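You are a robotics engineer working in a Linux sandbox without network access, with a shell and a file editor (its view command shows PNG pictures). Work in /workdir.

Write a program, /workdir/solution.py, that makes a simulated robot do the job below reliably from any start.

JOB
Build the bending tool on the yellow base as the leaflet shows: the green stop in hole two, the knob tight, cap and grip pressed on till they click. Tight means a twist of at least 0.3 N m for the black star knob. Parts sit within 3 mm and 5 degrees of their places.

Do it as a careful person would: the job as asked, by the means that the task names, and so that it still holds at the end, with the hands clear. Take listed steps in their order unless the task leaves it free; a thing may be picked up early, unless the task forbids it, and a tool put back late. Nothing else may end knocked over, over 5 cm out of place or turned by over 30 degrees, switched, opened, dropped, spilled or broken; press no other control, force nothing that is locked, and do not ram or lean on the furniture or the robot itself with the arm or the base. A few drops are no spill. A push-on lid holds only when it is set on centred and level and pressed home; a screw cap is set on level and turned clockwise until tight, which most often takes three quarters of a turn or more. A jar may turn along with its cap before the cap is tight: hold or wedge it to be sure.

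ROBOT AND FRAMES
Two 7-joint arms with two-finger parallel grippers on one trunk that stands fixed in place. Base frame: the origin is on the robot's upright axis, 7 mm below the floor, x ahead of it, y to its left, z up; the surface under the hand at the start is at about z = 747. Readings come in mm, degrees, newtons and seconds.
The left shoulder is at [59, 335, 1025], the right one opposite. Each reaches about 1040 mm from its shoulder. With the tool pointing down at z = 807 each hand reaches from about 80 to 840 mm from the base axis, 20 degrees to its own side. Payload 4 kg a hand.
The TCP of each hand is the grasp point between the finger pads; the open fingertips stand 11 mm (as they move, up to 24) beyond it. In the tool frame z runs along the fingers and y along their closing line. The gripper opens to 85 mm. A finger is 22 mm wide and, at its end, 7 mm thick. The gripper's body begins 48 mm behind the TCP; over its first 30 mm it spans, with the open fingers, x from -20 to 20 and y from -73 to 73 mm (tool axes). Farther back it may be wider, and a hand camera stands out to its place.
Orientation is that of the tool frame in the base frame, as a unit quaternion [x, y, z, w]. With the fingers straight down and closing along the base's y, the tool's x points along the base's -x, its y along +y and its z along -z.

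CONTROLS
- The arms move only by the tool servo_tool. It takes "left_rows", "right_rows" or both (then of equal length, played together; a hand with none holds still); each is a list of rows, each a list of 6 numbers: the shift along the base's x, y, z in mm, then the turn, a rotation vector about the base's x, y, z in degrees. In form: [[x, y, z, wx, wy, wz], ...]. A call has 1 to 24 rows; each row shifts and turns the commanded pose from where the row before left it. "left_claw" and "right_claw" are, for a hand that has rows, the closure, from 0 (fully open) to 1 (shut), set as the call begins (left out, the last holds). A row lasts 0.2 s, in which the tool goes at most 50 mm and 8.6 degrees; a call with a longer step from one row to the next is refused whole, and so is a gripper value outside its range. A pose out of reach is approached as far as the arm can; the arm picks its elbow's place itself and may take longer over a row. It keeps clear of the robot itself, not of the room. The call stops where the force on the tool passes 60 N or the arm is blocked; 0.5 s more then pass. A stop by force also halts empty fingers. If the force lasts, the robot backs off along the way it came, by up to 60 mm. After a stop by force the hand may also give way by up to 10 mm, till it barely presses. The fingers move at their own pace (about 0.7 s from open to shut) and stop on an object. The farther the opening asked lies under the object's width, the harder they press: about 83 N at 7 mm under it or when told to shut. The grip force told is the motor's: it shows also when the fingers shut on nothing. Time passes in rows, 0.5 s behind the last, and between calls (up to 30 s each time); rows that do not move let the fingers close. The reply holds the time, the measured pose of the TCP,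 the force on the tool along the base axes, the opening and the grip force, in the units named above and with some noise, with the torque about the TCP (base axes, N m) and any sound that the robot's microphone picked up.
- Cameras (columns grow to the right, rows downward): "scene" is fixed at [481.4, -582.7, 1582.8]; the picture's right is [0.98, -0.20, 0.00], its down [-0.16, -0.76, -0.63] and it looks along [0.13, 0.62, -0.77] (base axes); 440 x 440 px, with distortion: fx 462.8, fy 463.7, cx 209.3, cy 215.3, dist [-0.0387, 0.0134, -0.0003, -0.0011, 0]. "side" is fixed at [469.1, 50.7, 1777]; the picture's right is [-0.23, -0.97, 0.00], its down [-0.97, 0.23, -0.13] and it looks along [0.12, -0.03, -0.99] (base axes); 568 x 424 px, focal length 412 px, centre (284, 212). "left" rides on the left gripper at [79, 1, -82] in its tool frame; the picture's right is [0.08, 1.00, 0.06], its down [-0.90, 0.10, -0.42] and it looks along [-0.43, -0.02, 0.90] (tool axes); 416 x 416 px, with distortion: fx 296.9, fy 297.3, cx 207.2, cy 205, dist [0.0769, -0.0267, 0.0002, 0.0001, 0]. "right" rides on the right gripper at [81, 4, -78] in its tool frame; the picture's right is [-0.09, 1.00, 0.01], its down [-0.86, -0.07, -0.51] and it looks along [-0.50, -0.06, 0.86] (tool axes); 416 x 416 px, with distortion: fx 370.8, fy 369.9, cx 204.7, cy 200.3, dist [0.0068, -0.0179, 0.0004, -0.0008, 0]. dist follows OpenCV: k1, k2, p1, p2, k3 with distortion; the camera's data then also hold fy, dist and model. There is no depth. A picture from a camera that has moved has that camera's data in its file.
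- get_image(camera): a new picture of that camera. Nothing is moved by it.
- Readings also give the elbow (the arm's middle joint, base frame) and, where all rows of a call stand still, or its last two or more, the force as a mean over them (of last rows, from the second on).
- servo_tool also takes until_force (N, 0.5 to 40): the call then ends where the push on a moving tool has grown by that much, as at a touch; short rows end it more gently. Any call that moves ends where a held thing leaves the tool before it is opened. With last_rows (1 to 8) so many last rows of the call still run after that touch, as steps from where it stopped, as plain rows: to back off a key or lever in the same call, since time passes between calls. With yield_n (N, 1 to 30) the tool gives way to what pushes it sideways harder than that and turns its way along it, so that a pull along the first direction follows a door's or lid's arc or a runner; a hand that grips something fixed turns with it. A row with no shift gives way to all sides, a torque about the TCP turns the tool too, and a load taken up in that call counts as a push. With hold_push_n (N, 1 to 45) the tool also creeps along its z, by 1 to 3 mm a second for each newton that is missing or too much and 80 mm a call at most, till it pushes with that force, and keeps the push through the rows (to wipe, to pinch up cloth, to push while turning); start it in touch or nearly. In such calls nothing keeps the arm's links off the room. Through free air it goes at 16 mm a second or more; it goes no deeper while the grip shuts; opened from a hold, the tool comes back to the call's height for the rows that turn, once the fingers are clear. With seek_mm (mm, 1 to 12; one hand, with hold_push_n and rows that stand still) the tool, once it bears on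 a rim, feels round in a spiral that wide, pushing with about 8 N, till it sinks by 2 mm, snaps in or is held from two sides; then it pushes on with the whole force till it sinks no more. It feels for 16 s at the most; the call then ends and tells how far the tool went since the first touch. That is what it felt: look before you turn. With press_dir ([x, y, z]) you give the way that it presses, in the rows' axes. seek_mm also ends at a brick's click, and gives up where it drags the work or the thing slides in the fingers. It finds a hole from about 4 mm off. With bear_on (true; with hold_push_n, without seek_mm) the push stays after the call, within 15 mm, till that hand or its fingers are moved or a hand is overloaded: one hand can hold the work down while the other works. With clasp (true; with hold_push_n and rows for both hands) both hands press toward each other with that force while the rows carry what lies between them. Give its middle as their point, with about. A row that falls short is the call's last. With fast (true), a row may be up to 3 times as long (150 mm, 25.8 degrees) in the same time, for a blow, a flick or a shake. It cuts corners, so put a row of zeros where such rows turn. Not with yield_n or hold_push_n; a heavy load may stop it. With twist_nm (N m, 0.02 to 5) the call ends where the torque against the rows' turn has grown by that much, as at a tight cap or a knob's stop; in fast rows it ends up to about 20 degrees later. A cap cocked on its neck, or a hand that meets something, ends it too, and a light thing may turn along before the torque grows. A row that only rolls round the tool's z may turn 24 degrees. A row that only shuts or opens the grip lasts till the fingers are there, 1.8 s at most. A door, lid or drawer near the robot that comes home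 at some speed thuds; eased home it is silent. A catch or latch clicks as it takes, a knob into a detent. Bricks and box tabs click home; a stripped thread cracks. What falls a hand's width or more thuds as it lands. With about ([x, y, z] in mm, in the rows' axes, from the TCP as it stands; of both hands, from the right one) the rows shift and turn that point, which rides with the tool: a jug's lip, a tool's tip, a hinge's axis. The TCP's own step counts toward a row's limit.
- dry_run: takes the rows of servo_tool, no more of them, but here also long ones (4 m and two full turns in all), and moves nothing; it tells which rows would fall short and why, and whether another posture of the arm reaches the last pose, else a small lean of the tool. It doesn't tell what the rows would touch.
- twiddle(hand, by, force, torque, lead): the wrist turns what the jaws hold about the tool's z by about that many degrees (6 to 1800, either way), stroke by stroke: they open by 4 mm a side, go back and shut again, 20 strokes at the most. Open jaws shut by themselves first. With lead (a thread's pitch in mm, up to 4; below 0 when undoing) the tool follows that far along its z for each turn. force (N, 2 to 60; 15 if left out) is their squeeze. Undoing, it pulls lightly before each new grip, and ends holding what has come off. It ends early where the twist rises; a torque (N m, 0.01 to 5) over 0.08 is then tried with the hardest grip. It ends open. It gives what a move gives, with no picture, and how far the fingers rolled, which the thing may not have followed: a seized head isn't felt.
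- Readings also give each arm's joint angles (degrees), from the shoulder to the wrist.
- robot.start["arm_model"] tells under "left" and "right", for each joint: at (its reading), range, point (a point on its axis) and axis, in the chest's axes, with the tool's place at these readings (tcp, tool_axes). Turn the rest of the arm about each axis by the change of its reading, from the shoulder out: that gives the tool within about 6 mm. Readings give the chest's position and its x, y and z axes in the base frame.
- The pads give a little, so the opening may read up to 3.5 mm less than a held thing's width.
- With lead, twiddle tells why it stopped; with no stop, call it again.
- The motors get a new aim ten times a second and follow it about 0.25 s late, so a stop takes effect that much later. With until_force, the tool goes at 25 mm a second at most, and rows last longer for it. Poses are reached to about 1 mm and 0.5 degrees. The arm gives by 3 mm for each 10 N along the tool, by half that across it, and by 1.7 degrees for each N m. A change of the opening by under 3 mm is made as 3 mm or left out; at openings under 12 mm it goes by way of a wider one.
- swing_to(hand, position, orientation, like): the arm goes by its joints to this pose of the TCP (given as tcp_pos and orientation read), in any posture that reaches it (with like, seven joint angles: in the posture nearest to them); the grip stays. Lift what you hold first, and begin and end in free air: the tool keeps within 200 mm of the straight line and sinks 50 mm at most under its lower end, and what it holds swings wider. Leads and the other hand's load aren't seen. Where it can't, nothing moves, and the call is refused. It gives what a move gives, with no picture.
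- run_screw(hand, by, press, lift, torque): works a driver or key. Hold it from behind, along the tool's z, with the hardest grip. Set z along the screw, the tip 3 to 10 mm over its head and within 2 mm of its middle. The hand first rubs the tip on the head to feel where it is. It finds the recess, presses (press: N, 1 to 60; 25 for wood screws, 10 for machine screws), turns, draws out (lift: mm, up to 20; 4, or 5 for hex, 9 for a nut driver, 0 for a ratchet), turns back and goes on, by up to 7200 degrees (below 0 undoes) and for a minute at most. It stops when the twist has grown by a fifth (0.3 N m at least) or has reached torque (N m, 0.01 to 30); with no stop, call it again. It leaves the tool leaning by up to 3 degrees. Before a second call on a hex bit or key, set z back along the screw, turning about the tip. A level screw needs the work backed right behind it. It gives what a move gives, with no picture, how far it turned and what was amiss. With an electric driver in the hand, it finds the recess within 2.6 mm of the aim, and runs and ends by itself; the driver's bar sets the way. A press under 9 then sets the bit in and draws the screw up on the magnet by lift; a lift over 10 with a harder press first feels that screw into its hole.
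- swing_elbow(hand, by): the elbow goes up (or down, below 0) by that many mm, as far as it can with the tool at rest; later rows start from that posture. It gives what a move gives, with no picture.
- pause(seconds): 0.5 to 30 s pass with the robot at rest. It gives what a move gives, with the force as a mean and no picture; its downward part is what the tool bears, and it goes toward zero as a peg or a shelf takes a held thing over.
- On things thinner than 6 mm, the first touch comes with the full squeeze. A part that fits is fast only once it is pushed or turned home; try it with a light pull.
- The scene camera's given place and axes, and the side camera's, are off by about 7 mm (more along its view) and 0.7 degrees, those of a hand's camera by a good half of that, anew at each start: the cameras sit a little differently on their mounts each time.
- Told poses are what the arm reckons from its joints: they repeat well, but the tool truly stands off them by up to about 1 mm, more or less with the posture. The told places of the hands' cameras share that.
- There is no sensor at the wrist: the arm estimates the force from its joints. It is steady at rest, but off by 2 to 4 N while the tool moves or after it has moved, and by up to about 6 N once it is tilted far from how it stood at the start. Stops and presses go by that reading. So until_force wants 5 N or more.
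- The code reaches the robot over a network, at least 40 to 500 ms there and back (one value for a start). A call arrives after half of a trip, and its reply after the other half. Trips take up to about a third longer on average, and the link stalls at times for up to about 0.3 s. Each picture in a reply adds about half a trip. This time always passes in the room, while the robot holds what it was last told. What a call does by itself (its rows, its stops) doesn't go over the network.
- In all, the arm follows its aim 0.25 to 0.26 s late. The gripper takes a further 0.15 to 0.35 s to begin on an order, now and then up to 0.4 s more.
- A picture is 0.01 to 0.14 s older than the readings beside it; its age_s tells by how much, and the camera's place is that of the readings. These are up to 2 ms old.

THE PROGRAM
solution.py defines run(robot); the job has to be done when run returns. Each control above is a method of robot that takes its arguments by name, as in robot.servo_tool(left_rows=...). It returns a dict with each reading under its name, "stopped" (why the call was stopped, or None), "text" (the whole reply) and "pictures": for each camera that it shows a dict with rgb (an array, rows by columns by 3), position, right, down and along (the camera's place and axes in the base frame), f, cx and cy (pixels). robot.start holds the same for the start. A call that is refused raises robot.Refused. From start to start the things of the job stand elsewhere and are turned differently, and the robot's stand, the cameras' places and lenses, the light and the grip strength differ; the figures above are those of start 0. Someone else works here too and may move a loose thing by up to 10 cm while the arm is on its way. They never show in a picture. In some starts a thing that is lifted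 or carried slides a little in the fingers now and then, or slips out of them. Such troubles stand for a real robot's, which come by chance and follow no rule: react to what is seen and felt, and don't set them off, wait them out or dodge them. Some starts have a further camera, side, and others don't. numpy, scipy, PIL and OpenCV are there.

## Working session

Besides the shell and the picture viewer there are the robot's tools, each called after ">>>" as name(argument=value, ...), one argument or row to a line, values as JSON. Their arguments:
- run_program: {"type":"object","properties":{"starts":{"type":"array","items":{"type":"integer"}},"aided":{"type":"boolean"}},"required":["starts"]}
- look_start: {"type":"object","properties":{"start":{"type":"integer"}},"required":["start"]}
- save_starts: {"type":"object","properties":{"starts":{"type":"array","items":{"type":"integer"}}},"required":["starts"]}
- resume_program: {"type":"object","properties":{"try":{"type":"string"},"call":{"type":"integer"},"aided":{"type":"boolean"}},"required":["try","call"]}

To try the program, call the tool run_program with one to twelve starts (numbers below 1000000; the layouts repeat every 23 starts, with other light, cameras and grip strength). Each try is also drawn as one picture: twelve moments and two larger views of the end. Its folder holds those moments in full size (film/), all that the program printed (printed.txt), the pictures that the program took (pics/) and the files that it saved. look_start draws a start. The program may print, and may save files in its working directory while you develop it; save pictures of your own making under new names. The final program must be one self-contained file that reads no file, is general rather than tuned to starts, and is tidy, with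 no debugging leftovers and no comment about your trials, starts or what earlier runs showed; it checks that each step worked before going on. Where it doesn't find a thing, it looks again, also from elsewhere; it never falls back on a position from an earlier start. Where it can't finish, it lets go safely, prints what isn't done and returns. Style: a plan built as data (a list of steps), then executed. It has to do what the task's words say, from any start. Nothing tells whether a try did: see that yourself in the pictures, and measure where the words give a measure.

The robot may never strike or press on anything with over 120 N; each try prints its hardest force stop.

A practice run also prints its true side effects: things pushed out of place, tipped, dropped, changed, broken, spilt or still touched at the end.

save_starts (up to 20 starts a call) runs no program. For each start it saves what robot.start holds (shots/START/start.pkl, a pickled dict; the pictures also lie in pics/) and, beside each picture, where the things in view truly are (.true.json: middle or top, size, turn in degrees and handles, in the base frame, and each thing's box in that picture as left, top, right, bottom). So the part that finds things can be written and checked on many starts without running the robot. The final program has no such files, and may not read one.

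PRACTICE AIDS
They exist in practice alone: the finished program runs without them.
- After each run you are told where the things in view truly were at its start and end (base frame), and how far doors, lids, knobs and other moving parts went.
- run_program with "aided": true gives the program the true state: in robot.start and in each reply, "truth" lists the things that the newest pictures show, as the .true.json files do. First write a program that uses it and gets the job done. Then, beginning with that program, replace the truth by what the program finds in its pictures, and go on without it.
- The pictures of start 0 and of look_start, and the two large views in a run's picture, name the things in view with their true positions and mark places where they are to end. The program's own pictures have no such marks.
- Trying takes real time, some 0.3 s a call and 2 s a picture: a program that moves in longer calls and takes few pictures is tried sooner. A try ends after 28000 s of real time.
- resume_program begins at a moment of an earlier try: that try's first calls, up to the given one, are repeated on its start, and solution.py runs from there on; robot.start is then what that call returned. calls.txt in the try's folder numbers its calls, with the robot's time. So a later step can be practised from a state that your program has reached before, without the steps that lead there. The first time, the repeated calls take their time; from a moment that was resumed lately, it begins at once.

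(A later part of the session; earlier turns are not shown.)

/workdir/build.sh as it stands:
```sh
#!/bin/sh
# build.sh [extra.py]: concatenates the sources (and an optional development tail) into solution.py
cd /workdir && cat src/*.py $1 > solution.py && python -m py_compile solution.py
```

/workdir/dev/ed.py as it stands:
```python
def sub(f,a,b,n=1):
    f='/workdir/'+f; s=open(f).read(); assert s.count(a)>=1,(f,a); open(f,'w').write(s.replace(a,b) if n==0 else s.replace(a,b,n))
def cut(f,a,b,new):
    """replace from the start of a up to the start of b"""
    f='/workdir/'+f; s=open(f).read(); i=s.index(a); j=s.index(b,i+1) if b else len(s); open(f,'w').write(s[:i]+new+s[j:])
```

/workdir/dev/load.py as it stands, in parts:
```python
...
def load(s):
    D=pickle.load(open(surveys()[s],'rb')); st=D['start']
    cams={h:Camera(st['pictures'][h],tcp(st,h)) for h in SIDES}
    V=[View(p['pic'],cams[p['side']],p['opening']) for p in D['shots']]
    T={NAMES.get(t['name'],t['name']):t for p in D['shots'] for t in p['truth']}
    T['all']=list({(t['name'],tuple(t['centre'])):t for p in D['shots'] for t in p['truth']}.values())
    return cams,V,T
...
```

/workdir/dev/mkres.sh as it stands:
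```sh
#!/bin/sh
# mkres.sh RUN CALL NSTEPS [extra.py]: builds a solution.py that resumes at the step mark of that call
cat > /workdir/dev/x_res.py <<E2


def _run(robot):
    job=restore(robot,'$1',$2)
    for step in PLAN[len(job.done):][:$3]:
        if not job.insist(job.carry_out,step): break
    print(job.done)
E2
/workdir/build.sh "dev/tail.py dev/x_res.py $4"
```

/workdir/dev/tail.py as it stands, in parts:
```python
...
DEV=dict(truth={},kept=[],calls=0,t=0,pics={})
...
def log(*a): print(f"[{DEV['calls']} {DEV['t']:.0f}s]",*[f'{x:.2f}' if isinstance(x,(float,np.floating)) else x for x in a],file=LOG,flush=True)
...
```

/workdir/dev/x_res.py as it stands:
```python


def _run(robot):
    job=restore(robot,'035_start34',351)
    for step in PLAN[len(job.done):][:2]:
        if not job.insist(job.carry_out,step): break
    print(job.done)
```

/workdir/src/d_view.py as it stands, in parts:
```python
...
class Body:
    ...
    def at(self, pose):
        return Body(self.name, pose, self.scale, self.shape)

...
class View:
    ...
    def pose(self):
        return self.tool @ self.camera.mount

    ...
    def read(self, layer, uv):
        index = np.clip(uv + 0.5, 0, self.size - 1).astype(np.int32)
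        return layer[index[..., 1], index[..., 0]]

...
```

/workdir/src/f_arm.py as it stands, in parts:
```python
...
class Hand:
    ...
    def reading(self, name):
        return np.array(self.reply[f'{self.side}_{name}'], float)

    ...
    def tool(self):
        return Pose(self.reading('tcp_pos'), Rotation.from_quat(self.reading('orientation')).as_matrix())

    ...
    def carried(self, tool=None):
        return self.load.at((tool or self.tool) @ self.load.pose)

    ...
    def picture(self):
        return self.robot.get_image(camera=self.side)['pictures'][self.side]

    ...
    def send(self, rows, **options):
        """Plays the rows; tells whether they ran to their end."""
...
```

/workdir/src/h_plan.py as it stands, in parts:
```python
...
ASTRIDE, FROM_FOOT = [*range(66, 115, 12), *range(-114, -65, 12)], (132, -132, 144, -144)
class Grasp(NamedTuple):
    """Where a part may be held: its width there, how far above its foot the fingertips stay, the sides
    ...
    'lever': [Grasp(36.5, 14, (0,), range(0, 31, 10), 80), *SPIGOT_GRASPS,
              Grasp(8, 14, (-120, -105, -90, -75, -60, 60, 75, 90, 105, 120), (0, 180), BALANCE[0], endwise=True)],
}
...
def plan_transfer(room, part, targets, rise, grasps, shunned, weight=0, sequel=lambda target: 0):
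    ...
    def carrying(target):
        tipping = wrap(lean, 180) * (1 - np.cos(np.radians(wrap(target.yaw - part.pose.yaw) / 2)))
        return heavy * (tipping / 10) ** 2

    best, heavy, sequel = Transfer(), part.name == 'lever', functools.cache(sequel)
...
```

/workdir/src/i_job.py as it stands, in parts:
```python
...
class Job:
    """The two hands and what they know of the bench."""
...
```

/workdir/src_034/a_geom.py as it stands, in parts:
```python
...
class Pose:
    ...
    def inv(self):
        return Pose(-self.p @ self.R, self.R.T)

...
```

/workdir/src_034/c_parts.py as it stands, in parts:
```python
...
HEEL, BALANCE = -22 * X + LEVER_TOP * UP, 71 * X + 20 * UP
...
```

>>> resume_program(
  try="035_start34",
  call=351,
  aided=true,
)

```text
start 34: the program ran to its end; ended at 1236 s after 203 calls; force stops 0; side effects: none; picture: runs/037_start34/film.png
truly, at the start (base frame, mm): bar stop middle [579.0, 316.0, 765.0], turned 110.0 degrees; thrust ring middle [691.0, 203.0, 742.0], turned -29.0 degrees; bending lever middle [760.0, 26.0, 766.0], turned -93.0 degrees; forming die middle [535.0, -157.0, 742.0], turned -174.0 degrees; thick washer middle [511.0, 201.0, 741.0], turned 113.0 degrees; roller pin middle [569.0, 98.0, 754.0], turned 129.0 degrees; steel roller middle [674.0, -185.0, 740.0], turned -50.0 degrees; black star knob middle [510.0, 72.0, 743.0], turned -67.0 degrees; pin cap middle [589.0, -348.0, 737.0], turned -89.0 degrees; lever grip middle [734.0, -225.0, 744.0], turned 99.0 degrees; pin holder middle [601.0, 202.0, 739.0], turned -89.0 degrees; lever rest middle [756.0, 21.0, 739.0], turned -100.0 degrees
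truly, at the end (base frame, mm): bar stop middle [579.0, 316.0, 765.0], turned 110.0 degrees; thrust ring middle [623.0, -18.0, 755.0], turned -25.0 degrees; bending lever middle [635.0, -103.0, 789.0], turned -82.0 degrees; forming die middle [535.0, -157.0, 742.0], turned -174.0 degrees; thick washer middle [511.0, 201.0, 741.0], turned 113.0 degrees; roller pin middle [569.0, 98.0, 754.0], turned 129.0 degrees; steel roller middle [686.0, -313.0, 740.0], turned 10.0 degrees; black star knob middle [550.0, 138.0, 747.0], turned -115.0 degrees; pin cap middle [589.0, -348.0, 737.0], turned -89.0 degrees; lever grip middle [589.0, -264.0, 744.0], turned 91.0 degrees; lever rest middle [756.0, 21.0, 739.0], turned -100.0 degrees; pin holder middle [601.0, 202.0, 739.0], turned -89.0 degrees; bending tool leaflet middle [924.0, 35.0, 863.0], turned -85.0 degrees; plain baluster middle [706.0, -476.0, 821.0], turned -58.0 degrees; twisted baluster middle [755.0, -445.0, 821.0], turned -58.0 degrees
['ring', 'lever', 'lever']
```

```bash
cd /workdir && W=200 ./lg 037_start34 0 9999 "parked|hover|track|sight|dip|locate (die|pin|ro|gr|kn|cap)" | head -30; echo; for r in 23 28 33 17; do ./lg 036_start$r 100 420 | grep -E "askew|in place|fit lever" | cut -c1-130| head -8; done
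```

```text
353 == step 1 lever
368 found lever [541.9 60.63 752.73] 89.85 0.71 err [0.2 0.6 0.3] tilt 90
378 locate lever [542.04 60.38 753.14] [0.14 -0.25 0.42] 90.07 0.78 [0.76] err [0.3 0.3 0.6] tilt 90
416 locate lever [541.88 60.58 752.63] [-0.16 0.2 -0.51] 89.85 0.78 [0.77] err [0.1 0.5 0.3] tilt 90
416 aside lever inf left cost 3.74 pick yaw 174 slant 42 [502. 34. 89. 50. -48.] place [396. 128. 742.] yaw -149 slant 11 [597. 35. 8. 61. -105.]
430 shut -0.13 12.40 12.31 57.8 [0.12 -1.31 -0.] 0.67 err [0. -1.3 0.3] tilt 90
434 hold 0.13 [2.77 -0.35 -3.98] 0.27 12.10 -3.90 err [-9.6 -0.5 -11.8] tilt 89
452 locate lever [386.18 124.67 731.18] [-7.57 -2.79 -15.93] 4.75 0.74 [0.79] err [0. -0.5 -0.2] tilt 5
452 fit lever right cost 0.50 pick yaw 121 slant 15 [521. 41. 1. 38. 82.] place [624. -19. 759.] yaw 98 slant 10 [616. 35. 6. 57. 77.]
465 shut -0.23 37.60 37.46 57.6 [0.49 0.2 0.] 0.52 err [0.6 0.7 -0.2] tilt 5
469 hold 0.28 [-0.44 0.21 2.4] 0.75 37.60 -4.60 err [-0.4 0.7 0.8] tilt 5
472 hold 0.29 [-0.44 0.21 2.4] 0.72 37.60 -5.90 err [0.3 -0.1 1.] tilt 0
475 hold 0.31 [-0.44 0.21 2.4] 0.73 37.60 -4.50 err [-0.4 0.5 0.5] tilt 0
478 hold 0.25 [-0.44 0.21 2.4] 0.72 37.60 -3.70 err [0.2 0.2 0.7] tilt 0
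515 poke 0 23.82 [0.46 0.2 23.82] [-0.4 -0.5 -2.9]
528 inspect lever [0.11 1.11 24.73] 0.10 1.22 0.68 err [0.1 0.3 0.7] tilt 1
535 heel 24.73 -1.29 [0.19 0.28 -25.02] [-0.8 -0.6 1.1] left -81.65 16.00
547 inspect lever [0.29 -0.38 0.03] -0.28 1.65 0.73 err [0.5 -1.5 -0.5] tilt 1
547 == step 2 lever
554 lever 0 -0.37 [0.12 0.03 -0.16] 0.67 True err [0.5 -0.7 0.5] tilt 1
554 askew -0.37
554 cpu 77.78

187 fit lever right cost 2.33 pick yaw -56 slant 15 [546. 41. 38. 54. -120.] place [692. 4. 775.] yaw 44 slant 10 [591. 40. 16. 47
250 askew -60.23
250 in place lever right cost 2.39 pick yaw -47 slant 24 [521. 46. 50. 55. -119.] place [692. 4. 775.] yaw 13 slant 24 [571. 41. 2
279 askew -0.12
236 fit lever right cost 3.51 pick yaw 60 slant 35 [603. 30. 28. 36. 85.] place [647. 33. 768.] yaw 81 slant 30 [566. 38. 21. 39. 
298 askew -14.58
298 in place lever right cost 1.09 pick yaw -9 slant 16 [522. 47. 38. 38. -60.] place [647. 33. 768.] yaw 6 slant 16 [558. 43. 29.
321 askew 0.04
195 fit lever left cost 2.01 pick yaw -60 slant 15 [596. 35. 15. 39. -13.] place [676. 68. 771.] yaw 24 slant 10 [595. 39. 29. 55.
257 askew -74.90
257 in place lever right cost 1.76 pick yaw -66 slant 16 [600. 38. 33. 67. -129.] place [676. 68. 772.] yaw -4 slant 16 [579. 41. 
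287 askew -13.44
287 in place lever right cost 1.71 pick yaw -5 slant 24 [539. 44. 50. 35. -71.] place [676. 68. 772.] yaw 8 slant 24 [563. 41. 39.
310 askew 0.23
187 fit lever right cost 1.98 pick yaw 23 slant 25 [608. 31. 27. 30. -16.] place [641. 99. 764.] yaw 67 slant 20 [575. 39. 4. 36. 
248 askew -30.46
248 in place lever right cost 1.38 pick yaw -24 slant 16 [544. 44. 41. 47. -88.] place [641. 99. 764.] yaw 7 slant 16 [584. 40. 30
273 askew 0.38
```

```bash
cd /workdir && python - <<'EOF'
exec(open('dev/ed.py').read())
sub('src/h_plan.py',"        return heavy * (tipping / 10) ** 2\n","        return heavy * ((tipping / 10) ** 2 + abs(part.pose.R[2, 1] * (grasp.along - BALANCE[0])) / 15)\n")
EOF
dev/mkres.sh 035_start34 351 1
```

```text
(no output)
```

>>> resume_program(
  try="035_start34",
  call=351,
  aided=true,
)

```text
start 34: the program ran to its end; ended at 5497 s after 1759 calls; force stops 0; side effects: none; picture: runs/038_start34/film.png
truly, at the start (base frame, mm): bar stop middle [579.0, 316.0, 765.0], turned 110.0 degrees; thrust ring middle [691.0, 203.0, 742.0], turned -29.0 degrees; bending lever middle [760.0, 26.0, 766.0], turned -93.0 degrees; forming die middle [535.0, -157.0, 742.0], turned -174.0 degrees; thick washer middle [511.0, 201.0, 741.0], turned 113.0 degrees; roller pin middle [569.0, 98.0, 754.0], turned 129.0 degrees; steel roller middle [674.0, -185.0, 740.0], turned -50.0 degrees; black star knob middle [510.0, 72.0, 743.0], turned -67.0 degrees; pin cap middle [589.0, -348.0, 737.0], turned -89.0 degrees; lever grip middle [734.0, -225.0, 744.0], turned 99.0 degrees; pin holder middle [601.0, 202.0, 739.0], turned -89.0 degrees; lever rest middle [756.0, 21.0, 739.0], turned -100.0 degrees
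truly, at the end (base frame, mm): bar stop middle [579.0, 316.0, 765.0], turned 110.0 degrees; bending lever middle [375.0, 147.0, 748.0], turned -39.0 degrees; forming die middle [535.0, -157.0, 742.0], turned -174.0 degrees; thick washer middle [511.0, 201.0, 741.0], turned 113.0 degrees; roller pin middle [569.0, 98.0, 754.0], turned 129.0 degrees; steel roller middle [686.0, -313.0, 740.0], turned 10.0 degrees; black star knob middle [550.0, 138.0, 747.0], turned -115.0 degrees; pin cap middle [589.0, -348.0, 737.0], turned -89.0 degrees; plain baluster middle [706.0, -476.0, 821.0], turned -58.0 degrees; twisted baluster middle [755.0, -445.0, 821.0], turned -58.0 degrees
neither hand can take the lever to its seat
neither hand can take the lever to its seat
neither hand can take the lever to its seat
neither hand can take the lever to its seat
neither hand can take the lever to its seat
neither hand can take the lever to its seat
neither hand can take the lever to its seat
neither hand can take the lever to its seat
['ring']
```

```bash
cd /workdir && W=200 ./lg 038_start34 0 9999 "parked|hover|sight|dip|locate (die|pin|ro|gr|kn|cap)" | head -20
```

```text
353 == step 1 lever
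368 found lever [541.98 60.67 752.69] 89.82 0.71 err [0.2 0.6 0.3] tilt 90
378 locate lever [541.98 60.52 753.08] [-0.01 -0.15 0.39] 89.97 0.78 [0.76] err [0.3 0.5 0.5] tilt 90
416 locate lever [541.89 60.68 752.92] [-0.09 0.16 -0.15] 89.84 0.79 [0.76] err [0.2 0.6 0.6] tilt 90
416 aside lever inf left cost 4.11 pick yaw -93 slant 3 [590. 37. 21. 57. -41.] place [349. 242. 742.] yaw -48 slant 52 [520. 31. 21. 71. -65.]
422 track 45 [0.01 -1.44 0.] -0.04 0.81 err [0.2 -0.8 0.6] tilt 90
425 track 15 [0.42 0.07 0.] -0.01 0.71 err [0.5 -0.7 0.6] tilt 90
429 shut -0.30 7.90 8.21 57.6 [0.77 -0.32 0.] 0.63 err [0.8 -0.8 -0.4] tilt 89
433 hold 0.55 [0.98 -0.08 0.15] 0.66 7.90 -3.60 err [1. -0.7 -0.5] tilt 89
451 locate lever [345.14 244.61 743.85] [-4.13 1.89 2.92] 49.89 0.17 [0.21] err [8.3 15.2 18.3] tilt 90
465 found lever [334.07 230.31 752.06] 89.72 0.77 err [0.4 -0.6 -0.1] tilt 90
475 locate lever [334.22 230.77 752.39] [0.14 0.47 0.33] 90.38 0.71 [0.74] err [0.4 -0.1 -0.] tilt 90
475 aside lever inf left cost 3.91 pick yaw -42 slant 3 [378. 55. 31. 32. 17.] place [349. 242. 742.] yaw -48 slant 52 [520. 31. 21. 71. -65.]
480 track 45 [-0.07 -0.11 0.] 0.04 0.84 err [0.4 -0.2 -0.] tilt 90
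483 track 15 [0.06 0.66 0.] -0.03 0.66 err [0.4 0.4 -0.] tilt 90
487 shut -0.16 8.50 8.21 57.6 [1.14 0.91 0.] 0.69 err [0.8 -0. -1.] tilt 89
491 hold 0.09 [-0.02 -0.05 -0.] 0.71 7.90 -4.10 err [0.1 -0.8 0.2] tilt 89
509 locate lever [345.16 241.64 740.85] [-3.63 -0.93 0.38] 35.37 0.17 [0.17] err [11.4 17.3 23.4] tilt 90
523 found lever [334.83 229.45 752.08] 89.86 0.80 err [0.4 -1.2 -0.1] tilt 90
533 locate lever [334.88 229.77 752.51] [0.05 0.31 0.44] 90.33 0.71 [0.74] err [0.4 -0.9 0.2] tilt 90
```

```bash
cd /workdir && cat > dev/x_edge.py <<'EOF'


_pd=Job.put_down
def _put(self,target):
    h=self.hand; send=h.send; ims=[]
    def spy(rows,**k):
        r=send(rows,**k); rep=h.reply; ims.append(h.picture()['rgb']); t=DEV['truth']['lever']
        log('  spy',len(rows),h.tool.p,h.opening,h.reading('ft_force'),(rep['stopped'] or '')[:20],t['centre'],t['tilt']); return r
    h.send=spy; log('goal',(target@h.load.pose.inv()).p,h.carried().at(target).middle)
    _pd(self,target); cv2.imwrite('edge.png',np.hstack([cv2.resize(i,(300,300)) for i in ims[-5:]])[...,::-1]); raise KeyboardInterrupt
Job.put_down=_put; Job.make_way=lambda self:None
_r2=_run
def _run(robot):
    try: _r2(robot)
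    except KeyboardInterrupt: pass
EOF
dev/mkres.sh 035_start34 351 1 dev/x_edge.py
```

```text
(no output)
```

>>> resume_program(
  try="035_start34",
  call=351,
  aided=true,
)

```text
start 34: the program ran to its end; ended at 943 s after 70 calls; force stops 0; side effects: none; picture: runs/039_start34/film.png
truly, at the start (base frame, mm): bar stop middle [579.0, 316.0, 765.0], turned 110.0 degrees; thrust ring middle [691.0, 203.0, 742.0], turned -29.0 degrees; bending lever middle [760.0, 26.0, 766.0], turned -93.0 degrees; forming die middle [535.0, -157.0, 742.0], turned -174.0 degrees; thick washer middle [511.0, 201.0, 741.0], turned 113.0 degrees; roller pin middle [569.0, 98.0, 754.0], turned 129.0 degrees; steel roller middle [674.0, -185.0, 740.0], turned -50.0 degrees; black star knob middle [510.0, 72.0, 743.0], turned -67.0 degrees; pin cap middle [589.0, -348.0, 737.0], turned -89.0 degrees; lever grip middle [734.0, -225.0, 744.0], turned 99.0 degrees; pin holder middle [601.0, 202.0, 739.0], turned -89.0 degrees; lever rest middle [756.0, 21.0, 739.0], turned -100.0 degrees
truly, at the end (base frame, mm): bar stop middle [579.0, 316.0, 765.0], turned 110.0 degrees; bending lever middle [374.0, 146.0, 748.0], turned -41.0 degrees; forming die middle [535.0, -157.0, 742.0], turned -174.0 degrees; thick washer middle [511.0, 201.0, 741.0], turned 113.0 degrees; roller pin middle [569.0, 98.0, 754.0], turned 129.0 degrees; steel roller middle [686.0, -313.0, 740.0], turned 10.0 degrees; black star knob middle [550.0, 138.0, 747.0], turned -115.0 degrees; pin cap middle [589.0, -348.0, 737.0], turned -89.0 degrees; pin holder middle [601.0, 202.0, 739.0], turned -89.0 degrees; plain baluster middle [706.0, -476.0, 821.0], turned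 -58.0 degrees; lever rest middle [756.0, 21.0, 739.0], turned -100.0 degrees; twisted baluster middle [755.0, -445.0, 821.0], turned -58.0 degrees
```

```bash
cd /workdir && W=200 ./lg 039_start34 0 9999 | grep -E "aside|goal|spy"; cp runs/039_start34/edge.png pics/m.png
```

```text
389 aside lever inf left cost 4.11 pick yaw -93 slant 3 [588. 37. 21. 56. -41.] place [349. 242. 742.] yaw -48 slant 52 [520. 31. 21. 71. -65.]
407 goal [402.92 198.56 780.39] [389.84 167.75 774.42]
409 spy 13 [402.6 197.8 889.5] 7.90 [-1.7 -0.8 -2.6] [389.0, 167.0, 883.0] 38
411 spy 18 [401.7 197.6 799.] 7.90 [-0.9 -1.2 -3.4] [388.0, 167.0, 794.0] 38
413 spy 12 [403.5 197.3 779.] 7.90 [0.1 -1.2 4.2] [390.0, 167.0, 773.0] 37
415 spy 1 [403.5 197.7 779.2] 7.90 [-1.4 -1.9 2.5] [390.0, 167.0, 774.0] 37
417 spy 1 [403.5 198.6 778.9] 18.00 [-1.8 -0.7 2.] [374.0, 146.0, 748.0] 90
419 spy 7 [420.1 215.9 797.1] 18.00 [-2.4 -1.6 0.2] [374.0, 146.0, 748.0] 90
421 spy 10 [420.1 215.4 841.3] 18.00 [-0.6 -2. 1.5] [374.0, 146.0, 748.0] 90
```

View /workdir/pics/m.png

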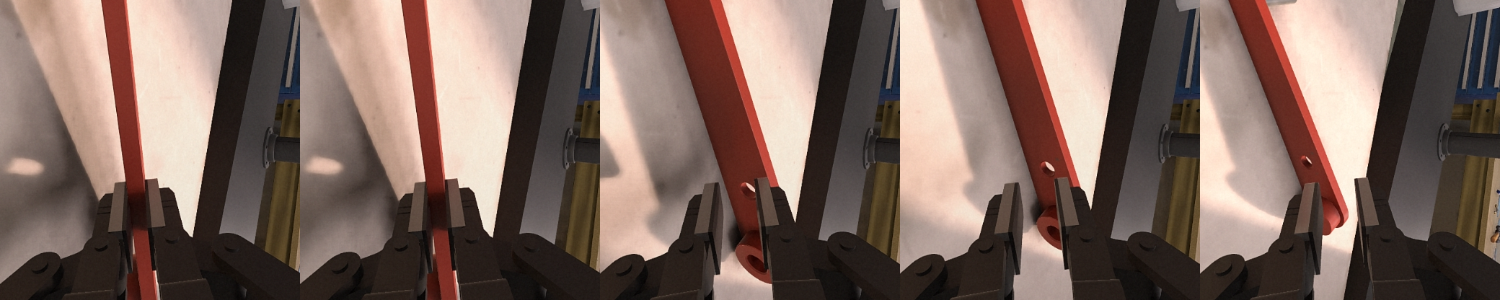

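```bash
cd /workdir && python - <<'EOF'
exec(open('dev/ed.py').read())
sub('src/h_plan.py',"Grasp(8, 14, (-120, -105, -90, -75, -60, 60, 75, 90, 105, 120), (0, 180), BALANCE[0], endwise=True)],","*(Grasp(8, 14, (side,), (0, 180), BALANCE[0], endwise=True) for side in ASTRIDE)],")
EOF
dev/mkres.sh 035_start34 351 1 dev/x_edge.py
```

```text
(no output)
```

>>> resume_program(
  try="035_start34",
  call=351,
  aided=true,
)

```text
start 34: the program ran to its end; ended at 944 s after 70 calls; force stops 0; side effects: none; picture: runs/040_start34/film.png
truly, at the start (base frame, mm): bar stop middle [579.0, 316.0, 765.0], turned 110.0 degrees; thrust ring middle [691.0, 203.0, 742.0], turned -29.0 degrees; bending lever middle [760.0, 26.0, 766.0], turned -93.0 degrees; forming die middle [535.0, -157.0, 742.0], turned -174.0 degrees; thick washer middle [511.0, 201.0, 741.0], turned 113.0 degrees; roller pin middle [569.0, 98.0, 754.0], turned 129.0 degrees; steel roller middle [674.0, -185.0, 740.0], turned -50.0 degrees; black star knob middle [510.0, 72.0, 743.0], turned -67.0 degrees; pin cap middle [589.0, -348.0, 737.0], turned -89.0 degrees; lever grip middle [734.0, -225.0, 744.0], turned 99.0 degrees; pin holder middle [601.0, 202.0, 739.0], turned -89.0 degrees; lever rest middle [756.0, 21.0, 739.0], turned -100.0 degrees
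truly, at the end (base frame, mm): bar stop middle [579.0, 316.0, 765.0], turned 110.0 degrees; bending lever middle [400.0, 171.0, 756.0], turned -65.0 degrees; forming die middle [535.0, -157.0, 742.0], turned -174.0 degrees; thick washer middle [511.0, 201.0, 741.0], turned 113.0 degrees; roller pin middle [569.0, 98.0, 754.0], turned 129.0 degrees; steel roller middle [686.0, -313.0, 740.0], turned 10.0 degrees; black star knob middle [550.0, 138.0, 747.0], turned -115.0 degrees; pin cap middle [589.0, -348.0, 737.0], turned -89.0 degrees; pin holder middle [601.0, 202.0, 739.0], turned -89.0 degrees; plain baluster middle [706.0, -476.0, 821.0], turned -58.0 degrees; lever rest middle [756.0, 21.0, 739.0], turned -100.0 degrees; twisted baluster middle [755.0, -445.0, 821.0], turned -58.0 degrees
```

```bash
cd /workdir && W=200 ./lg 040_start34 0 9999 | grep -E "aside|goal|spy"
```

```text
389 aside lever inf left cost 4.14 pick yaw -93 slant 9 [551. 41. 11. 43. -52.] place [349. 242. 742.] yaw -51 slant 52 [519. 30. 19. 70. -64.]
407 goal [391.97 187.11 768.27] [375.77 157.38 760.68]
409 spy 12 [392.4 187.2 878.] 7.90 [-1.3 -1.6 -3.2] [376.0, 157.0, 871.0] 38
411 spy 18 [393.3 186.5 787.6] 7.90 [-0.9 -2.7 -3.1] [376.0, 157.0, 780.0] 38
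413 spy 12 [391.7 187.3 767.3] 7.90 [-0.2 -0.9 3.8] [375.0, 157.0, 760.0] 38
415 spy 1 [391.5 187.3 767.5] 7.90 [-1.2 -1.5 -0.6] [375.0, 157.0, 760.0] 38
417 spy 1 [391.7 187.4 767.6] 18.00 [0.3 -0.5 1.4] [378.0, 159.0, 760.0] 31
419 spy 7 [409.1 202.2 786.8] 18.00 [-1.3 -2. 0.6] [400.0, 171.0, 756.0] 5
421 spy 10 [408.5 202.4 830.9] 18.00 [-1.8 -0.5 0.1] [400.0, 171.0, 756.0] 5
```

```bash
cd /workdir && rm -rf src_040 && cp -r src src_040 && ./build.sh "dev/tail.py dev/x_drop.py"
```

```text
(no output)
```

>>> run_program(
  starts=[43,44,45,47,48,49,50,54,55],
  aided=true,
)

```text
start 43: the program ran to its end; ended at 3150 s after 1640 calls; force stops 0; side effects: none; picture: runs/041_start43/film.png
truly, at the start (base frame, mm): bar stop middle [428.0, 210.0, 769.0], turned -168.0 degrees; thrust ring middle [662.0, 214.0, 748.0], turned 75.0 degrees; bending lever middle [711.0, -49.0, 770.0], turned -86.0 degrees; forming die middle [490.0, 150.0, 748.0], turned -75.0 degrees; thick washer middle [498.0, 257.0, 747.0], turned -111.0 degrees; roller pin middle [597.0, 340.0, 759.0], turned 136.0 degrees; steel roller middle [721.0, -315.0, 746.0], turned 83.0 degrees; black star knob middle [514.0, -127.0, 748.0], turned -77.0 degrees; pin cap middle [653.0, -202.0, 743.0], turned -12.0 degrees; lever grip middle [736.0, 116.0, 749.0], turned 97.0 degrees; pin holder middle [580.0, 236.0, 744.0], turned -105.0 degrees; plain baluster middle [611.0, -327.0, 827.0], turned -142.0 degrees; twisted baluster middle [647.0, -372.0, 827.0], turned -142.0 degrees
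truly, at the end (base frame, mm): bar stop middle [568.0, 62.0, 775.0], turned 142.0 degrees; thrust ring middle [577.0, 10.0, 759.0], turned 84.0 degrees; bending lever middle [579.0, -70.0, 792.0], turned -89.0 degrees; forming die middle [577.0, 10.0, 796.0], turned 62.0 degrees; thick washer middle [578.0, 10.0, 811.0], turned -162.0 degrees; roller pin middle [578.0, -41.0, 793.0], turned 105.0 degrees; steel roller middle [578.0, -41.0, 797.0], turned -46.0 degrees; black star knob middle [577.0, 10.0, 825.0], turned 160.0 degrees; pin cap middle [578.0, -41.0, 814.0], turned 38.0 degrees; lever grip middle [580.0, -159.0, 816.0], turned -150.0 degrees; head rail middle [487.0, -628.0, 754.0], turned -129.0 degrees; rail rest middle [487.0, -628.0, 743.0], turned -129.0 degrees; twisted baluster middle [647.0, -372.0, 827.0], turned -142.0 degrees; plain baluster middle [683.0, -418.0, 827.0], turned -142.0 degrees; plain baluster middle [611.0, -327.0, 827.0], turned -142.0 degrees; bar stand middle [647.0, -372.0, 751.0], turned -142.0 degrees
injected
the right hand was stopped (stopped in row 6 (right hand): the held thing left the tool; the commanded pose is now the measured one)
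injected
injected
the left hand was stopped (stopped in row 4 (left hand): the held thing left the tool; the commanded pose is now the measured one)
injected
injected
injected
The bending tool is built.

start 44: the program ran to its end; ended at 2939 s after 1665 calls; force stops 0; side effects: none; picture: runs/041_start44/film.png
truly, at the start (base frame, mm): bar stop middle [607.0, 83.0, 782.0], turned 81.0 degrees; thrust ring middle [763.0, 194.0, 759.0], turned -110.0 degrees; bending lever middle [798.0, -127.0, 783.0], turned -95.0 degrees; forming die middle [724.0, 64.0, 759.0], turned -16.0 degrees; thick washer middle [590.0, 256.0, 758.0], turned -95.0 degrees; roller pin middle [520.0, 62.0, 771.0], turned 100.0 degrees; steel roller middle [725.0, -48.0, 757.0], turned 131.0 degrees; black star knob middle [449.0, -256.0, 759.0], turned -116.0 degrees; pin cap middle [551.0, -153.0, 754.0], turned 50.0 degrees; lever grip middle [454.0, -59.0, 760.0], turned 91.0 degrees; pin holder middle [676.0, 225.0, 755.0], turned -110.0 degrees; twisted baluster middle [603.0, -430.0, 837.0], turned -51.0 degrees; plain baluster middle [648.0, -394.0, 837.0], turned -51.0 degrees
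truly, at the end (base frame, mm): bar stop middle [622.0, 19.0, 788.0], turned -50.0 degrees; thrust ring middle [630.0, -38.0, 771.0], turned -53.0 degrees; bending lever middle [626.0, -126.0, 807.0], turned -92.0 degrees; forming die middle [629.0, -38.0, 811.0], turned -76.0 degrees; thick washer middle [630.0, -39.0, 827.0], turned -23.0 degrees; roller pin middle [627.0, -93.0, 808.0], turned 171.0 degrees; steel roller middle [627.0, -93.0, 813.0], turned -72.0 degrees; black star knob middle [629.0, -38.0, 843.0], turned -146.0 degrees; pin cap middle [627.0, -93.0, 831.0], turned 105.0 degrees; lever grip middle [623.0, -222.0, 834.0], turned -96.0 degrees; plain baluster middle [557.0, -466.0, 837.0], turned -51.0 degrees; twisted baluster middle [603.0, -430.0, 837.0], turned -51.0 degrees; head rail middle [496.0, -684.0, 764.0], turned -128.0 degrees; rail rest middle [496.0, -684.0, 753.0], turned -128.0 degrees; plain baluster middle [648.0, -394.0, 837.0], turned -51.0 degrees; bar stand middle [603.0, -430.0, 761.0], turned -51.0 degrees
injected
injected
injected
injected
the right hand was stopped (stopped in row 5 (right hand): the held thing left the tool; the commanded pose is now the measured one)
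injected
injected
The bending tool is built.

start 45: the program ran to its end; ended at 2775 s after 1579 calls; force stops 0; side effects: none; picture: runs/041_start45/film.png
truly, at the start (base frame, mm): bar stop middle [760.0, 231.0, 778.0], turned -162.0 degrees; thrust ring middle [659.0, 225.0, 757.0], turned 44.0 degrees; bending lever middle [762.0, -125.0, 779.0], turned -108.0 degrees; forming die middle [733.0, 116.0, 757.0], turned -13.0 degrees; thick washer middle [516.0, 127.0, 756.0], turned -53.0 degrees; roller pin middle [842.0, 238.0, 768.0], turned 16.0 degrees; steel roller middle [552.0, -258.0, 755.0], turned -4.0 degrees; black star knob middle [492.0, 40.0, 757.0], turned 180.0 degrees; pin cap middle [468.0, -199.0, 752.0], turned 92.0 degrees; lever grip middle [669.0, -106.0, 758.0], turned 28.0 degrees; twisted baluster middle [557.0, -454.0, 836.0], turned -57.0 degrees; plain baluster middle [605.0, -422.0, 836.0], turned -57.0 degrees; plain baluster middle [508.0, -486.0, 836.0], turned -57.0 degrees; bar stand middle [557.0, -454.0, 760.0], turned -57.0 degrees; pin holder middle [587.0, 176.0, 753.0], turned -55.0 degrees
truly, at the end (base frame, mm): bar stop middle [602.0, 21.0, 784.0], turned 104.0 degrees; thrust ring middle [608.0, -33.0, 769.0], turned 7.0 degrees; bending lever middle [602.0, -115.0, 802.0], turned -94.0 degrees; forming die middle [608.0, -33.0, 806.0], turned 20.0 degrees; thick washer middle [608.0, -33.0, 821.0], turned -97.0 degrees; roller pin middle [604.0, -84.0, 803.0], turned 64.0 degrees; steel roller middle [604.0, -84.0, 807.0], turned 72.0 degrees; black star knob middle [608.0, -33.0, 836.0], turned -18.0 degrees; pin cap middle [604.0, -85.0, 825.0], turned 108.0 degrees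; lever grip middle [595.0, -206.0, 827.0], turned -10.0 degrees; plain baluster middle [508.0, -486.0, 836.0], turned -57.0 degrees; twisted baluster middle [557.0, -454.0, 836.0], turned -57.0 degrees; plain baluster middle [605.0, -422.0, 836.0], turned -57.0 degrees; head rail middle [436.0, -686.0, 763.0], turned -48.0 degrees; rail rest middle [436.0, -686.0, 752.0], turned -48.0 degrees; bar stand middle [557.0, -454.0, 760.0], turned -57.0 degrees
the yellow base was not found
the yellow base was not found
injected
injected
injected
injected
injected
injected
The bending tool is built.

start 47: the program ran to its end; ended at 4041 s after 1777 calls; force stops 0; side effects: none; picture: runs/041_start47/film.png
truly, at the start (base frame, mm): bar stop middle [462.0, 138.0, 770.0], turned -176.0 degrees; thrust ring middle [706.0, 329.0, 748.0], turned -73.0 degrees; bending lever middle [675.0, -127.0, 761.0], turned -160.0 degrees; forming die middle [597.0, 422.0, 748.0], turned 53.0 degrees; thick washer middle [540.0, 277.0, 747.0], turned 122.0 degrees; roller pin middle [729.0, 214.0, 759.0], turned 115.0 degrees; steel roller middle [515.0, 57.0, 746.0], turned -178.0 degrees; black star knob middle [490.0, -104.0, 748.0], turned -87.0 degrees; pin cap middle [749.0, -267.0, 743.0], turned 88.0 degrees; lever grip middle [556.0, -54.0, 749.0], turned 104.0 degrees; pin holder middle [623.0, 303.0, 744.0], turned -73.0 degrees; plain baluster middle [691.0, -368.0, 827.0], turned -96.0 degrees
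truly, at the end (base frame, mm): bar stop middle [631.0, 105.0, 776.0], turned -162.0 degrees; thrust ring middle [650.0, 54.0, 760.0], turned -111.0 degrees; bending lever middle [667.0, -27.0, 793.0], turned -78.0 degrees; forming die middle [651.0, 54.0, 798.0], turned 154.0 degrees; thick washer middle [651.0, 55.0, 813.0], turned 153.0 degrees; roller pin middle [661.0, 4.0, 794.0], turned -21.0 degrees; steel roller middle [661.0, 3.0, 799.0], turned 16.0 degrees; black star knob middle [651.0, 54.0, 827.0], turned -79.0 degrees; pin cap middle [661.0, 3.0, 816.0], turned 16.0 degrees; lever grip middle [685.0, -116.0, 819.0], turned 120.0 degrees; head rail middle [652.0, -654.0, 754.0], turned -43.0 degrees; rail rest middle [652.0, -654.0, 743.0], turned -43.0 degrees; plain baluster middle [691.0, -368.0, 827.0], turned -96.0 degrees; twisted baluster middle [749.0, -373.0, 827.0], turned -96.0 degrees
injected
injected
the left hand was stopped (stopped in row 21 (left hand): the held thing left the tool; the commanded pose is now the measured one)
injected
injected
the right hand was stopped (stopped in row 6 (right hand): the held thing left the tool; the commanded pose is now the measured one)
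the left hand was stopped (stopped in row 14 (left hand): the held thing left the tool; the commanded pose is now the measured one)
the right hand was stopped (out of reach)
the right hand was stopped (out of reach)
the cap has slipped in the fingers
The bending tool is built.

start 48: the program ran to its end; ended at 2476 s after 1362 calls; force stops 0; side effects: none; picture: runs/041_start48/film.png
truly, at the start (base frame, mm): bar stop middle [451.0, 63.0, 772.0], turned -120.0 degrees; thrust ring middle [669.0, 378.0, 751.0], turned -42.0 degrees; bending lever middle [660.0, -170.0, 764.0], turned -172.0 degrees; forming die middle [519.0, -124.0, 751.0], turned -4.0 degrees; thick washer middle [542.0, 276.0, 750.0], turned -45.0 degrees; roller pin middle [619.0, 170.0, 762.0], turned -24.0 degrees; steel roller middle [452.0, 273.0, 749.0], turned -133.0 degrees; black star knob middle [764.0, 326.0, 751.0], turned -56.0 degrees; pin cap middle [682.0, -227.0, 747.0], turned -83.0 degrees; lever grip middle [574.0, -52.0, 752.0], turned 83.0 degrees; pin holder middle [606.0, 327.0, 748.0], turned -51.0 degrees; plain baluster middle [622.0, -317.0, 831.0], turned -94.0 degrees; twisted baluster middle [680.0, -321.0, 831.0], turned -94.0 degrees; lever rest middle [695.0, 56.0, 749.0], turned -91.0 degrees; plain baluster middle [738.0, -325.0, 831.0], turned -94.0 degrees; bar stand middle [680.0, -321.0, 755.0], turned -94.0 degrees
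truly, at the end (base frame, mm): bar stop middle [581.0, 119.0, 777.0], turned -100.0 degrees; thrust ring middle [595.0, 71.0, 762.0], turned -132.0 degrees; bending lever middle [603.0, -6.0, 794.0], turned -84.0 degrees; forming die middle [595.0, 70.0, 798.0], turned -13.0 degrees; thick washer middle [595.0, 70.0, 812.0], turned -69.0 degrees; roller pin middle [600.0, 22.0, 795.0], turned -153.0 degrees; steel roller middle [600.0, 22.0, 799.0], turned 144.0 degrees; black star knob middle [595.0, 70.0, 826.0], turned 149.0 degrees; pin cap middle [600.0, 22.0, 815.0], turned -29.0 degrees; lever grip middle [612.0, -91.0, 817.0], turned 73.0 degrees; head rail middle [562.0, -625.0, 758.0], turned -43.0 degrees; rail rest middle [562.0, -625.0, 747.0], turned -43.0 degrees; plain baluster middle [622.0, -317.0, 831.0], turned -94.0 degrees; twisted baluster middle [680.0, -321.0, 831.0], turned -94.0 degrees; pin holder middle [605.0, 327.0, 748.0], turned -51.0 degrees
injected
injected
injected
injected
injected
injected
The bending tool is built.

start 49: the program ran to its end; ended at 4288 s after 2039 calls; force stops 0; side effects: none; picture: runs/041_start49/film.png
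truly, at the start (base frame, mm): bar stop middle [556.0, 263.0, 767.0], turned -123.0 degrees; thrust ring middle [786.0, 395.0, 744.0], turned 13.0 degrees; bending lever middle [566.0, -94.0, 758.0], turned 159.0 degrees; forming die middle [679.0, 30.0, 744.0], turned -95.0 degrees; thick washer middle [602.0, 387.0, 743.0], turned 84.0 degrees; roller pin middle [424.0, 379.0, 756.0], turned 6.0 degrees; steel roller middle [415.0, 269.0, 741.0], turned 100.0 degrees; black star knob middle [496.0, 30.0, 744.0], turned 123.0 degrees; pin cap middle [414.0, -165.0, 738.0], turned 125.0 degrees; lever grip middle [603.0, -6.0, 745.0], turned 118.0 degrees; plain baluster middle [597.0, -317.0, 822.0], turned -72.0 degrees; pin holder middle [694.0, 391.0, 740.0], turned -88.0 degrees; twisted baluster middle [652.0, -299.0, 822.0], turned -72.0 degrees; plain baluster middle [708.0, -282.0, 822.0], turned -72.0 degrees; bar stand middle [652.0, -299.0, 746.0], turned -72.0 degrees
truly, at the end (base frame, mm): bar stop middle [600.0, 210.0, 773.0], turned -116.0 degrees; thrust ring middle [612.0, 154.0, 756.0], turned 70.0 degrees; bending lever middle [616.0, 67.0, 792.0], turned -88.0 degrees; forming die middle [612.0, 154.0, 796.0], turned -75.0 degrees; thick washer middle [613.0, 154.0, 812.0], turned 109.0 degrees; roller pin middle [615.0, 99.0, 793.0], turned -15.0 degrees; steel roller middle [615.0, 99.0, 797.0], turned -18.0 degrees; black star knob middle [612.0, 154.0, 828.0], turned -114.0 degrees; pin cap middle [615.0, 99.0, 816.0], turned -161.0 degrees; lever grip middle [620.0, -30.0, 818.0], turned 75.0 degrees; head rail middle [510.0, -515.0, 749.0], turned -130.0 degrees; rail rest middle [510.0, -515.0, 738.0], turned -130.0 degrees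; plain baluster middle [597.0, -317.0, 822.0], turned -72.0 degrees; twisted baluster middle [652.0, -299.0, 822.0], turned -72.0 degrees
injected
injected
injected
the left hand was stopped (stopped in row 8 (left hand): the held thing left the tool; the commanded pose is now the measured one)
the right hand was stopped (stopped in row 6 (right hand): the held thing left the tool; the commanded pose is now the measured one)
the right hand was stopped (stopped in row 5 (right hand): the held thing left the tool; the commanded pose is now the measured one)
the roller is no longer where it was
injected
the left hand was stopped (stopped in row 18 (left hand): the held thing left the tool; the commanded pose is now the measured one)
injected
The bending tool is built.

start 50: the program ran to its end; ended at 2895 s after 1307 calls; force stops 0; side effects: none; picture: runs/041_start50/film.png
truly, at the start (base frame, mm): bar stop middle [695.0, 55.0, 772.0], turned -77.0 degrees; thrust ring middle [697.0, 426.0, 746.0], turned 64.0 degrees; bending lever middle [803.0, 174.0, 772.0], turned -80.0 degrees; forming die middle [532.0, -113.0, 751.0], turned 87.0 degrees; thick washer middle [541.0, 383.0, 750.0], turned 109.0 degrees; roller pin middle [596.0, 501.0, 762.0], turned 180.0 degrees; steel roller middle [496.0, 120.0, 749.0], turned 4.0 degrees; black star knob middle [510.0, 286.0, 751.0], turned -35.0 degrees; pin cap middle [645.0, -146.0, 746.0], turned 131.0 degrees; lever grip middle [556.0, 80.0, 752.0], turned 109.0 degrees; pin holder middle [624.0, 390.0, 747.0], turned -85.0 degrees; plain baluster middle [621.0, -289.0, 830.0], turned -73.0 degrees
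truly, at the end (base frame, mm): bar stop middle [620.0, 224.0, 777.0], turned 179.0 degrees; thrust ring middle [635.0, 174.0, 762.0], turned -36.0 degrees; bending lever middle [643.0, 96.0, 794.0], turned -84.0 degrees; forming die middle [634.0, 174.0, 798.0], turned -138.0 degrees; thick washer middle [635.0, 174.0, 813.0], turned 154.0 degrees; steel roller middle [640.0, 125.0, 799.0], turned 14.0 degrees; black star knob middle [634.0, 174.0, 827.0], turned -66.0 degrees; pin cap middle [640.0, 125.0, 816.0], turned 168.0 degrees; lever grip middle [653.0, 9.0, 818.0], turned -116.0 degrees; head rail middle [664.0, -556.0, 757.0], turned -82.0 degrees; rail rest middle [664.0, -556.0, 746.0], turned -82.0 degrees; pin holder middle [624.0, 390.0, 747.0], turned -85.0 degrees; plain baluster middle [621.0, -289.0, 830.0], turned -73.0 degrees; twisted baluster middle [676.0, -271.0, 830.0], turned -73.0 degrees
injected
injected
injected
injected
injected
injected
The bending tool is built.

start 54: the program ran to its end; ended at 5413 s after 2636 calls; force stops 0; side effects: none; picture: runs/041_start54/film.png
truly, at the start (base frame, mm): bar stop middle [499.0, 19.0, 775.0], turned 80.0 degrees; thrust ring middle [785.0, 79.0, 754.0], turned -29.0 degrees; bending lever middle [768.0, -162.0, 776.0], turned -102.0 degrees; forming die middle [755.0, 183.0, 754.0], turned -55.0 degrees; thick washer middle [623.0, 74.0, 753.0], turned 89.0 degrees; roller pin middle [853.0, 182.0, 765.0], turned -150.0 degrees; steel roller middle [529.0, 227.0, 752.0], turned 174.0 degrees; black star knob middle [709.0, -408.0, 754.0], turned 86.0 degrees; pin cap middle [547.0, -238.0, 750.0], turned -157.0 degrees; lever grip middle [669.0, -268.0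, 755.0], turned 45.0 degrees; plain baluster middle [590.0, -478.0, 834.0], turned -103.0 degrees; twisted baluster middle [646.0, -491.0, 834.0], turned -103.0 degrees; lever rest middle [766.0, -214.0, 752.0], turned -104.0 degrees; plain baluster middle [703.0, -504.0, 834.0], turned -103.0 degrees; bar stand middle [646.0, -491.0, 758.0], turned -103.0 degrees; pin holder middle [704.0, 77.0, 751.0], turned -88.0 degrees
truly, at the end (base frame, mm): bar stop middle [499.0, 19.0, 775.0], turned 80.0 degrees; thrust ring middle [673.0, -122.0, 765.0], turned -39.0 degrees; bending lever middle [666.0, -199.0, 797.0], turned -95.0 degrees; forming die middle [673.0, -122.0, 801.0], turned 97.0 degrees; thick washer middle [673.0, -121.0, 815.0], turned 22.0 degrees; roller pin middle [543.0, 8.0, 752.0], turned 84.0 degrees; steel roller middle [529.0, 227.0, 752.0], turned 174.0 degrees; black star knob middle [673.0, -122.0, 829.0], turned 18.0 degrees; pin cap middle [547.0, -238.0, 750.0], turned -157.0 degrees; lever grip middle [414.0, -218.0, 755.0], turned -31.0 degrees; plain baluster middle [590.0, -478.0, 834.0], turned -103.0 degrees; twisted baluster middle [646.0, -491.0, 834.0], turned -103.0 degrees; plain baluster middle [703.0, -504.0, 834.0], turned -103.0 degrees; bar stand middle [646.0, -491.0, 758.0], turned -103.0 degrees; head rail middle [535.0, -777.0, 762.0], turned -95.0 degrees; rail rest middle [535.0, -777.0, 750.0], turned -95.0 degrees
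the grip is no longer where it was
injected
injected
injected
injected
the pin was not found
the pin was not found
the pin was not found
the pin was not found
the pin was not found
the pin was not found
the pin was not found
Not done: fit the pin, fit the roller, press the cap, press the grip, fit the stop, straighten the lever

start 55: the program ran to its end; ended at 3005 s after 1757 calls; force stops 0; side effects: bn cap on the floor; picture: runs/041_start55/film.png
truly, at the start (base frame, mm): bar stop middle [569.0, 535.0, 779.0], turned -60.0 degrees; thrust ring middle [671.0, 456.0, 757.0], turned -82.0 degrees; bending lever middle [575.0, 35.0, 770.0], turned -64.0 degrees; forming die middle [554.0, 321.0, 757.0], turned -55.0 degrees; thick washer middle [497.0, 450.0, 756.0], turned 81.0 degrees; roller pin middle [481.0, 311.0, 768.0], turned -178.0 degrees; steel roller middle [550.0, -113.0, 755.0], turned 179.0 degrees; black star knob middle [437.0, 216.0, 757.0], turned -138.0 degrees; pin cap middle [383.0, 6.0, 752.0], turned 81.0 degrees; lever grip middle [455.0, -107.0, 758.0], turned 48.0 degrees; plain baluster middle [599.0, -227.0, 836.0], turned -111.0 degrees; pin holder middle [584.0, 453.0, 754.0], turned -88.0 degrees; twisted baluster middle [653.0, -248.0, 836.0], turned -111.0 degrees; plain baluster middle [707.0, -269.0, 836.0], turned -111.0 degrees; bar stand middle [653.0, -248.0, 760.0], turned -111.0 degrees
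truly, at the end (base frame, mm): bar stop middle [569.0, 535.0, 779.0], turned -60.0 degrees; thrust ring middle [613.0, 186.0, 769.0], turned -54.0 degrees; bending lever middle [620.0, 104.0, 803.0], turned -85.0 degrees; forming die middle [613.0, 187.0, 807.0], turned -32.0 degrees; thick washer middle [613.0, 187.0, 822.0], turned 109.0 degrees; roller pin middle [617.0, 135.0, 804.0], turned 108.0 degrees; steel roller middle [618.0, 135.0, 808.0], turned -178.0 degrees; black star knob middle [613.0, 186.0, 837.0], turned 65.0 degrees; pin cap middle [501.0, 150.0, 16.0], turned 177.0 degrees; lever grip middle [455.0, -107.0, 758.0], turned 48.0 degrees; head rail middle [579.0, -515.0, 763.0], turned -57.0 degrees; rail rest middle [579.0, -515.0, 752.0], turned -57.0 degrees; pin holder middle [584.0, 453.0, 754.0], turned -88.0 degrees; plain baluster middle [599.0, -227.0, 836.0], turned -111.0 degrees; twisted baluster middle [653.0, -248.0, 836.0], turned -111.0 degrees
injected
injected
injected
injected
the right hand was stopped (stopped in row 14 (right hand): the held thing left the tool; the commanded pose is now the measured one)
the cap was not found
the cap was not found
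the cap was not found
the cap was not found
the cap was not found
the cap was not found
Not done: press the cap, press the grip, fit the stop, straighten the lever
```

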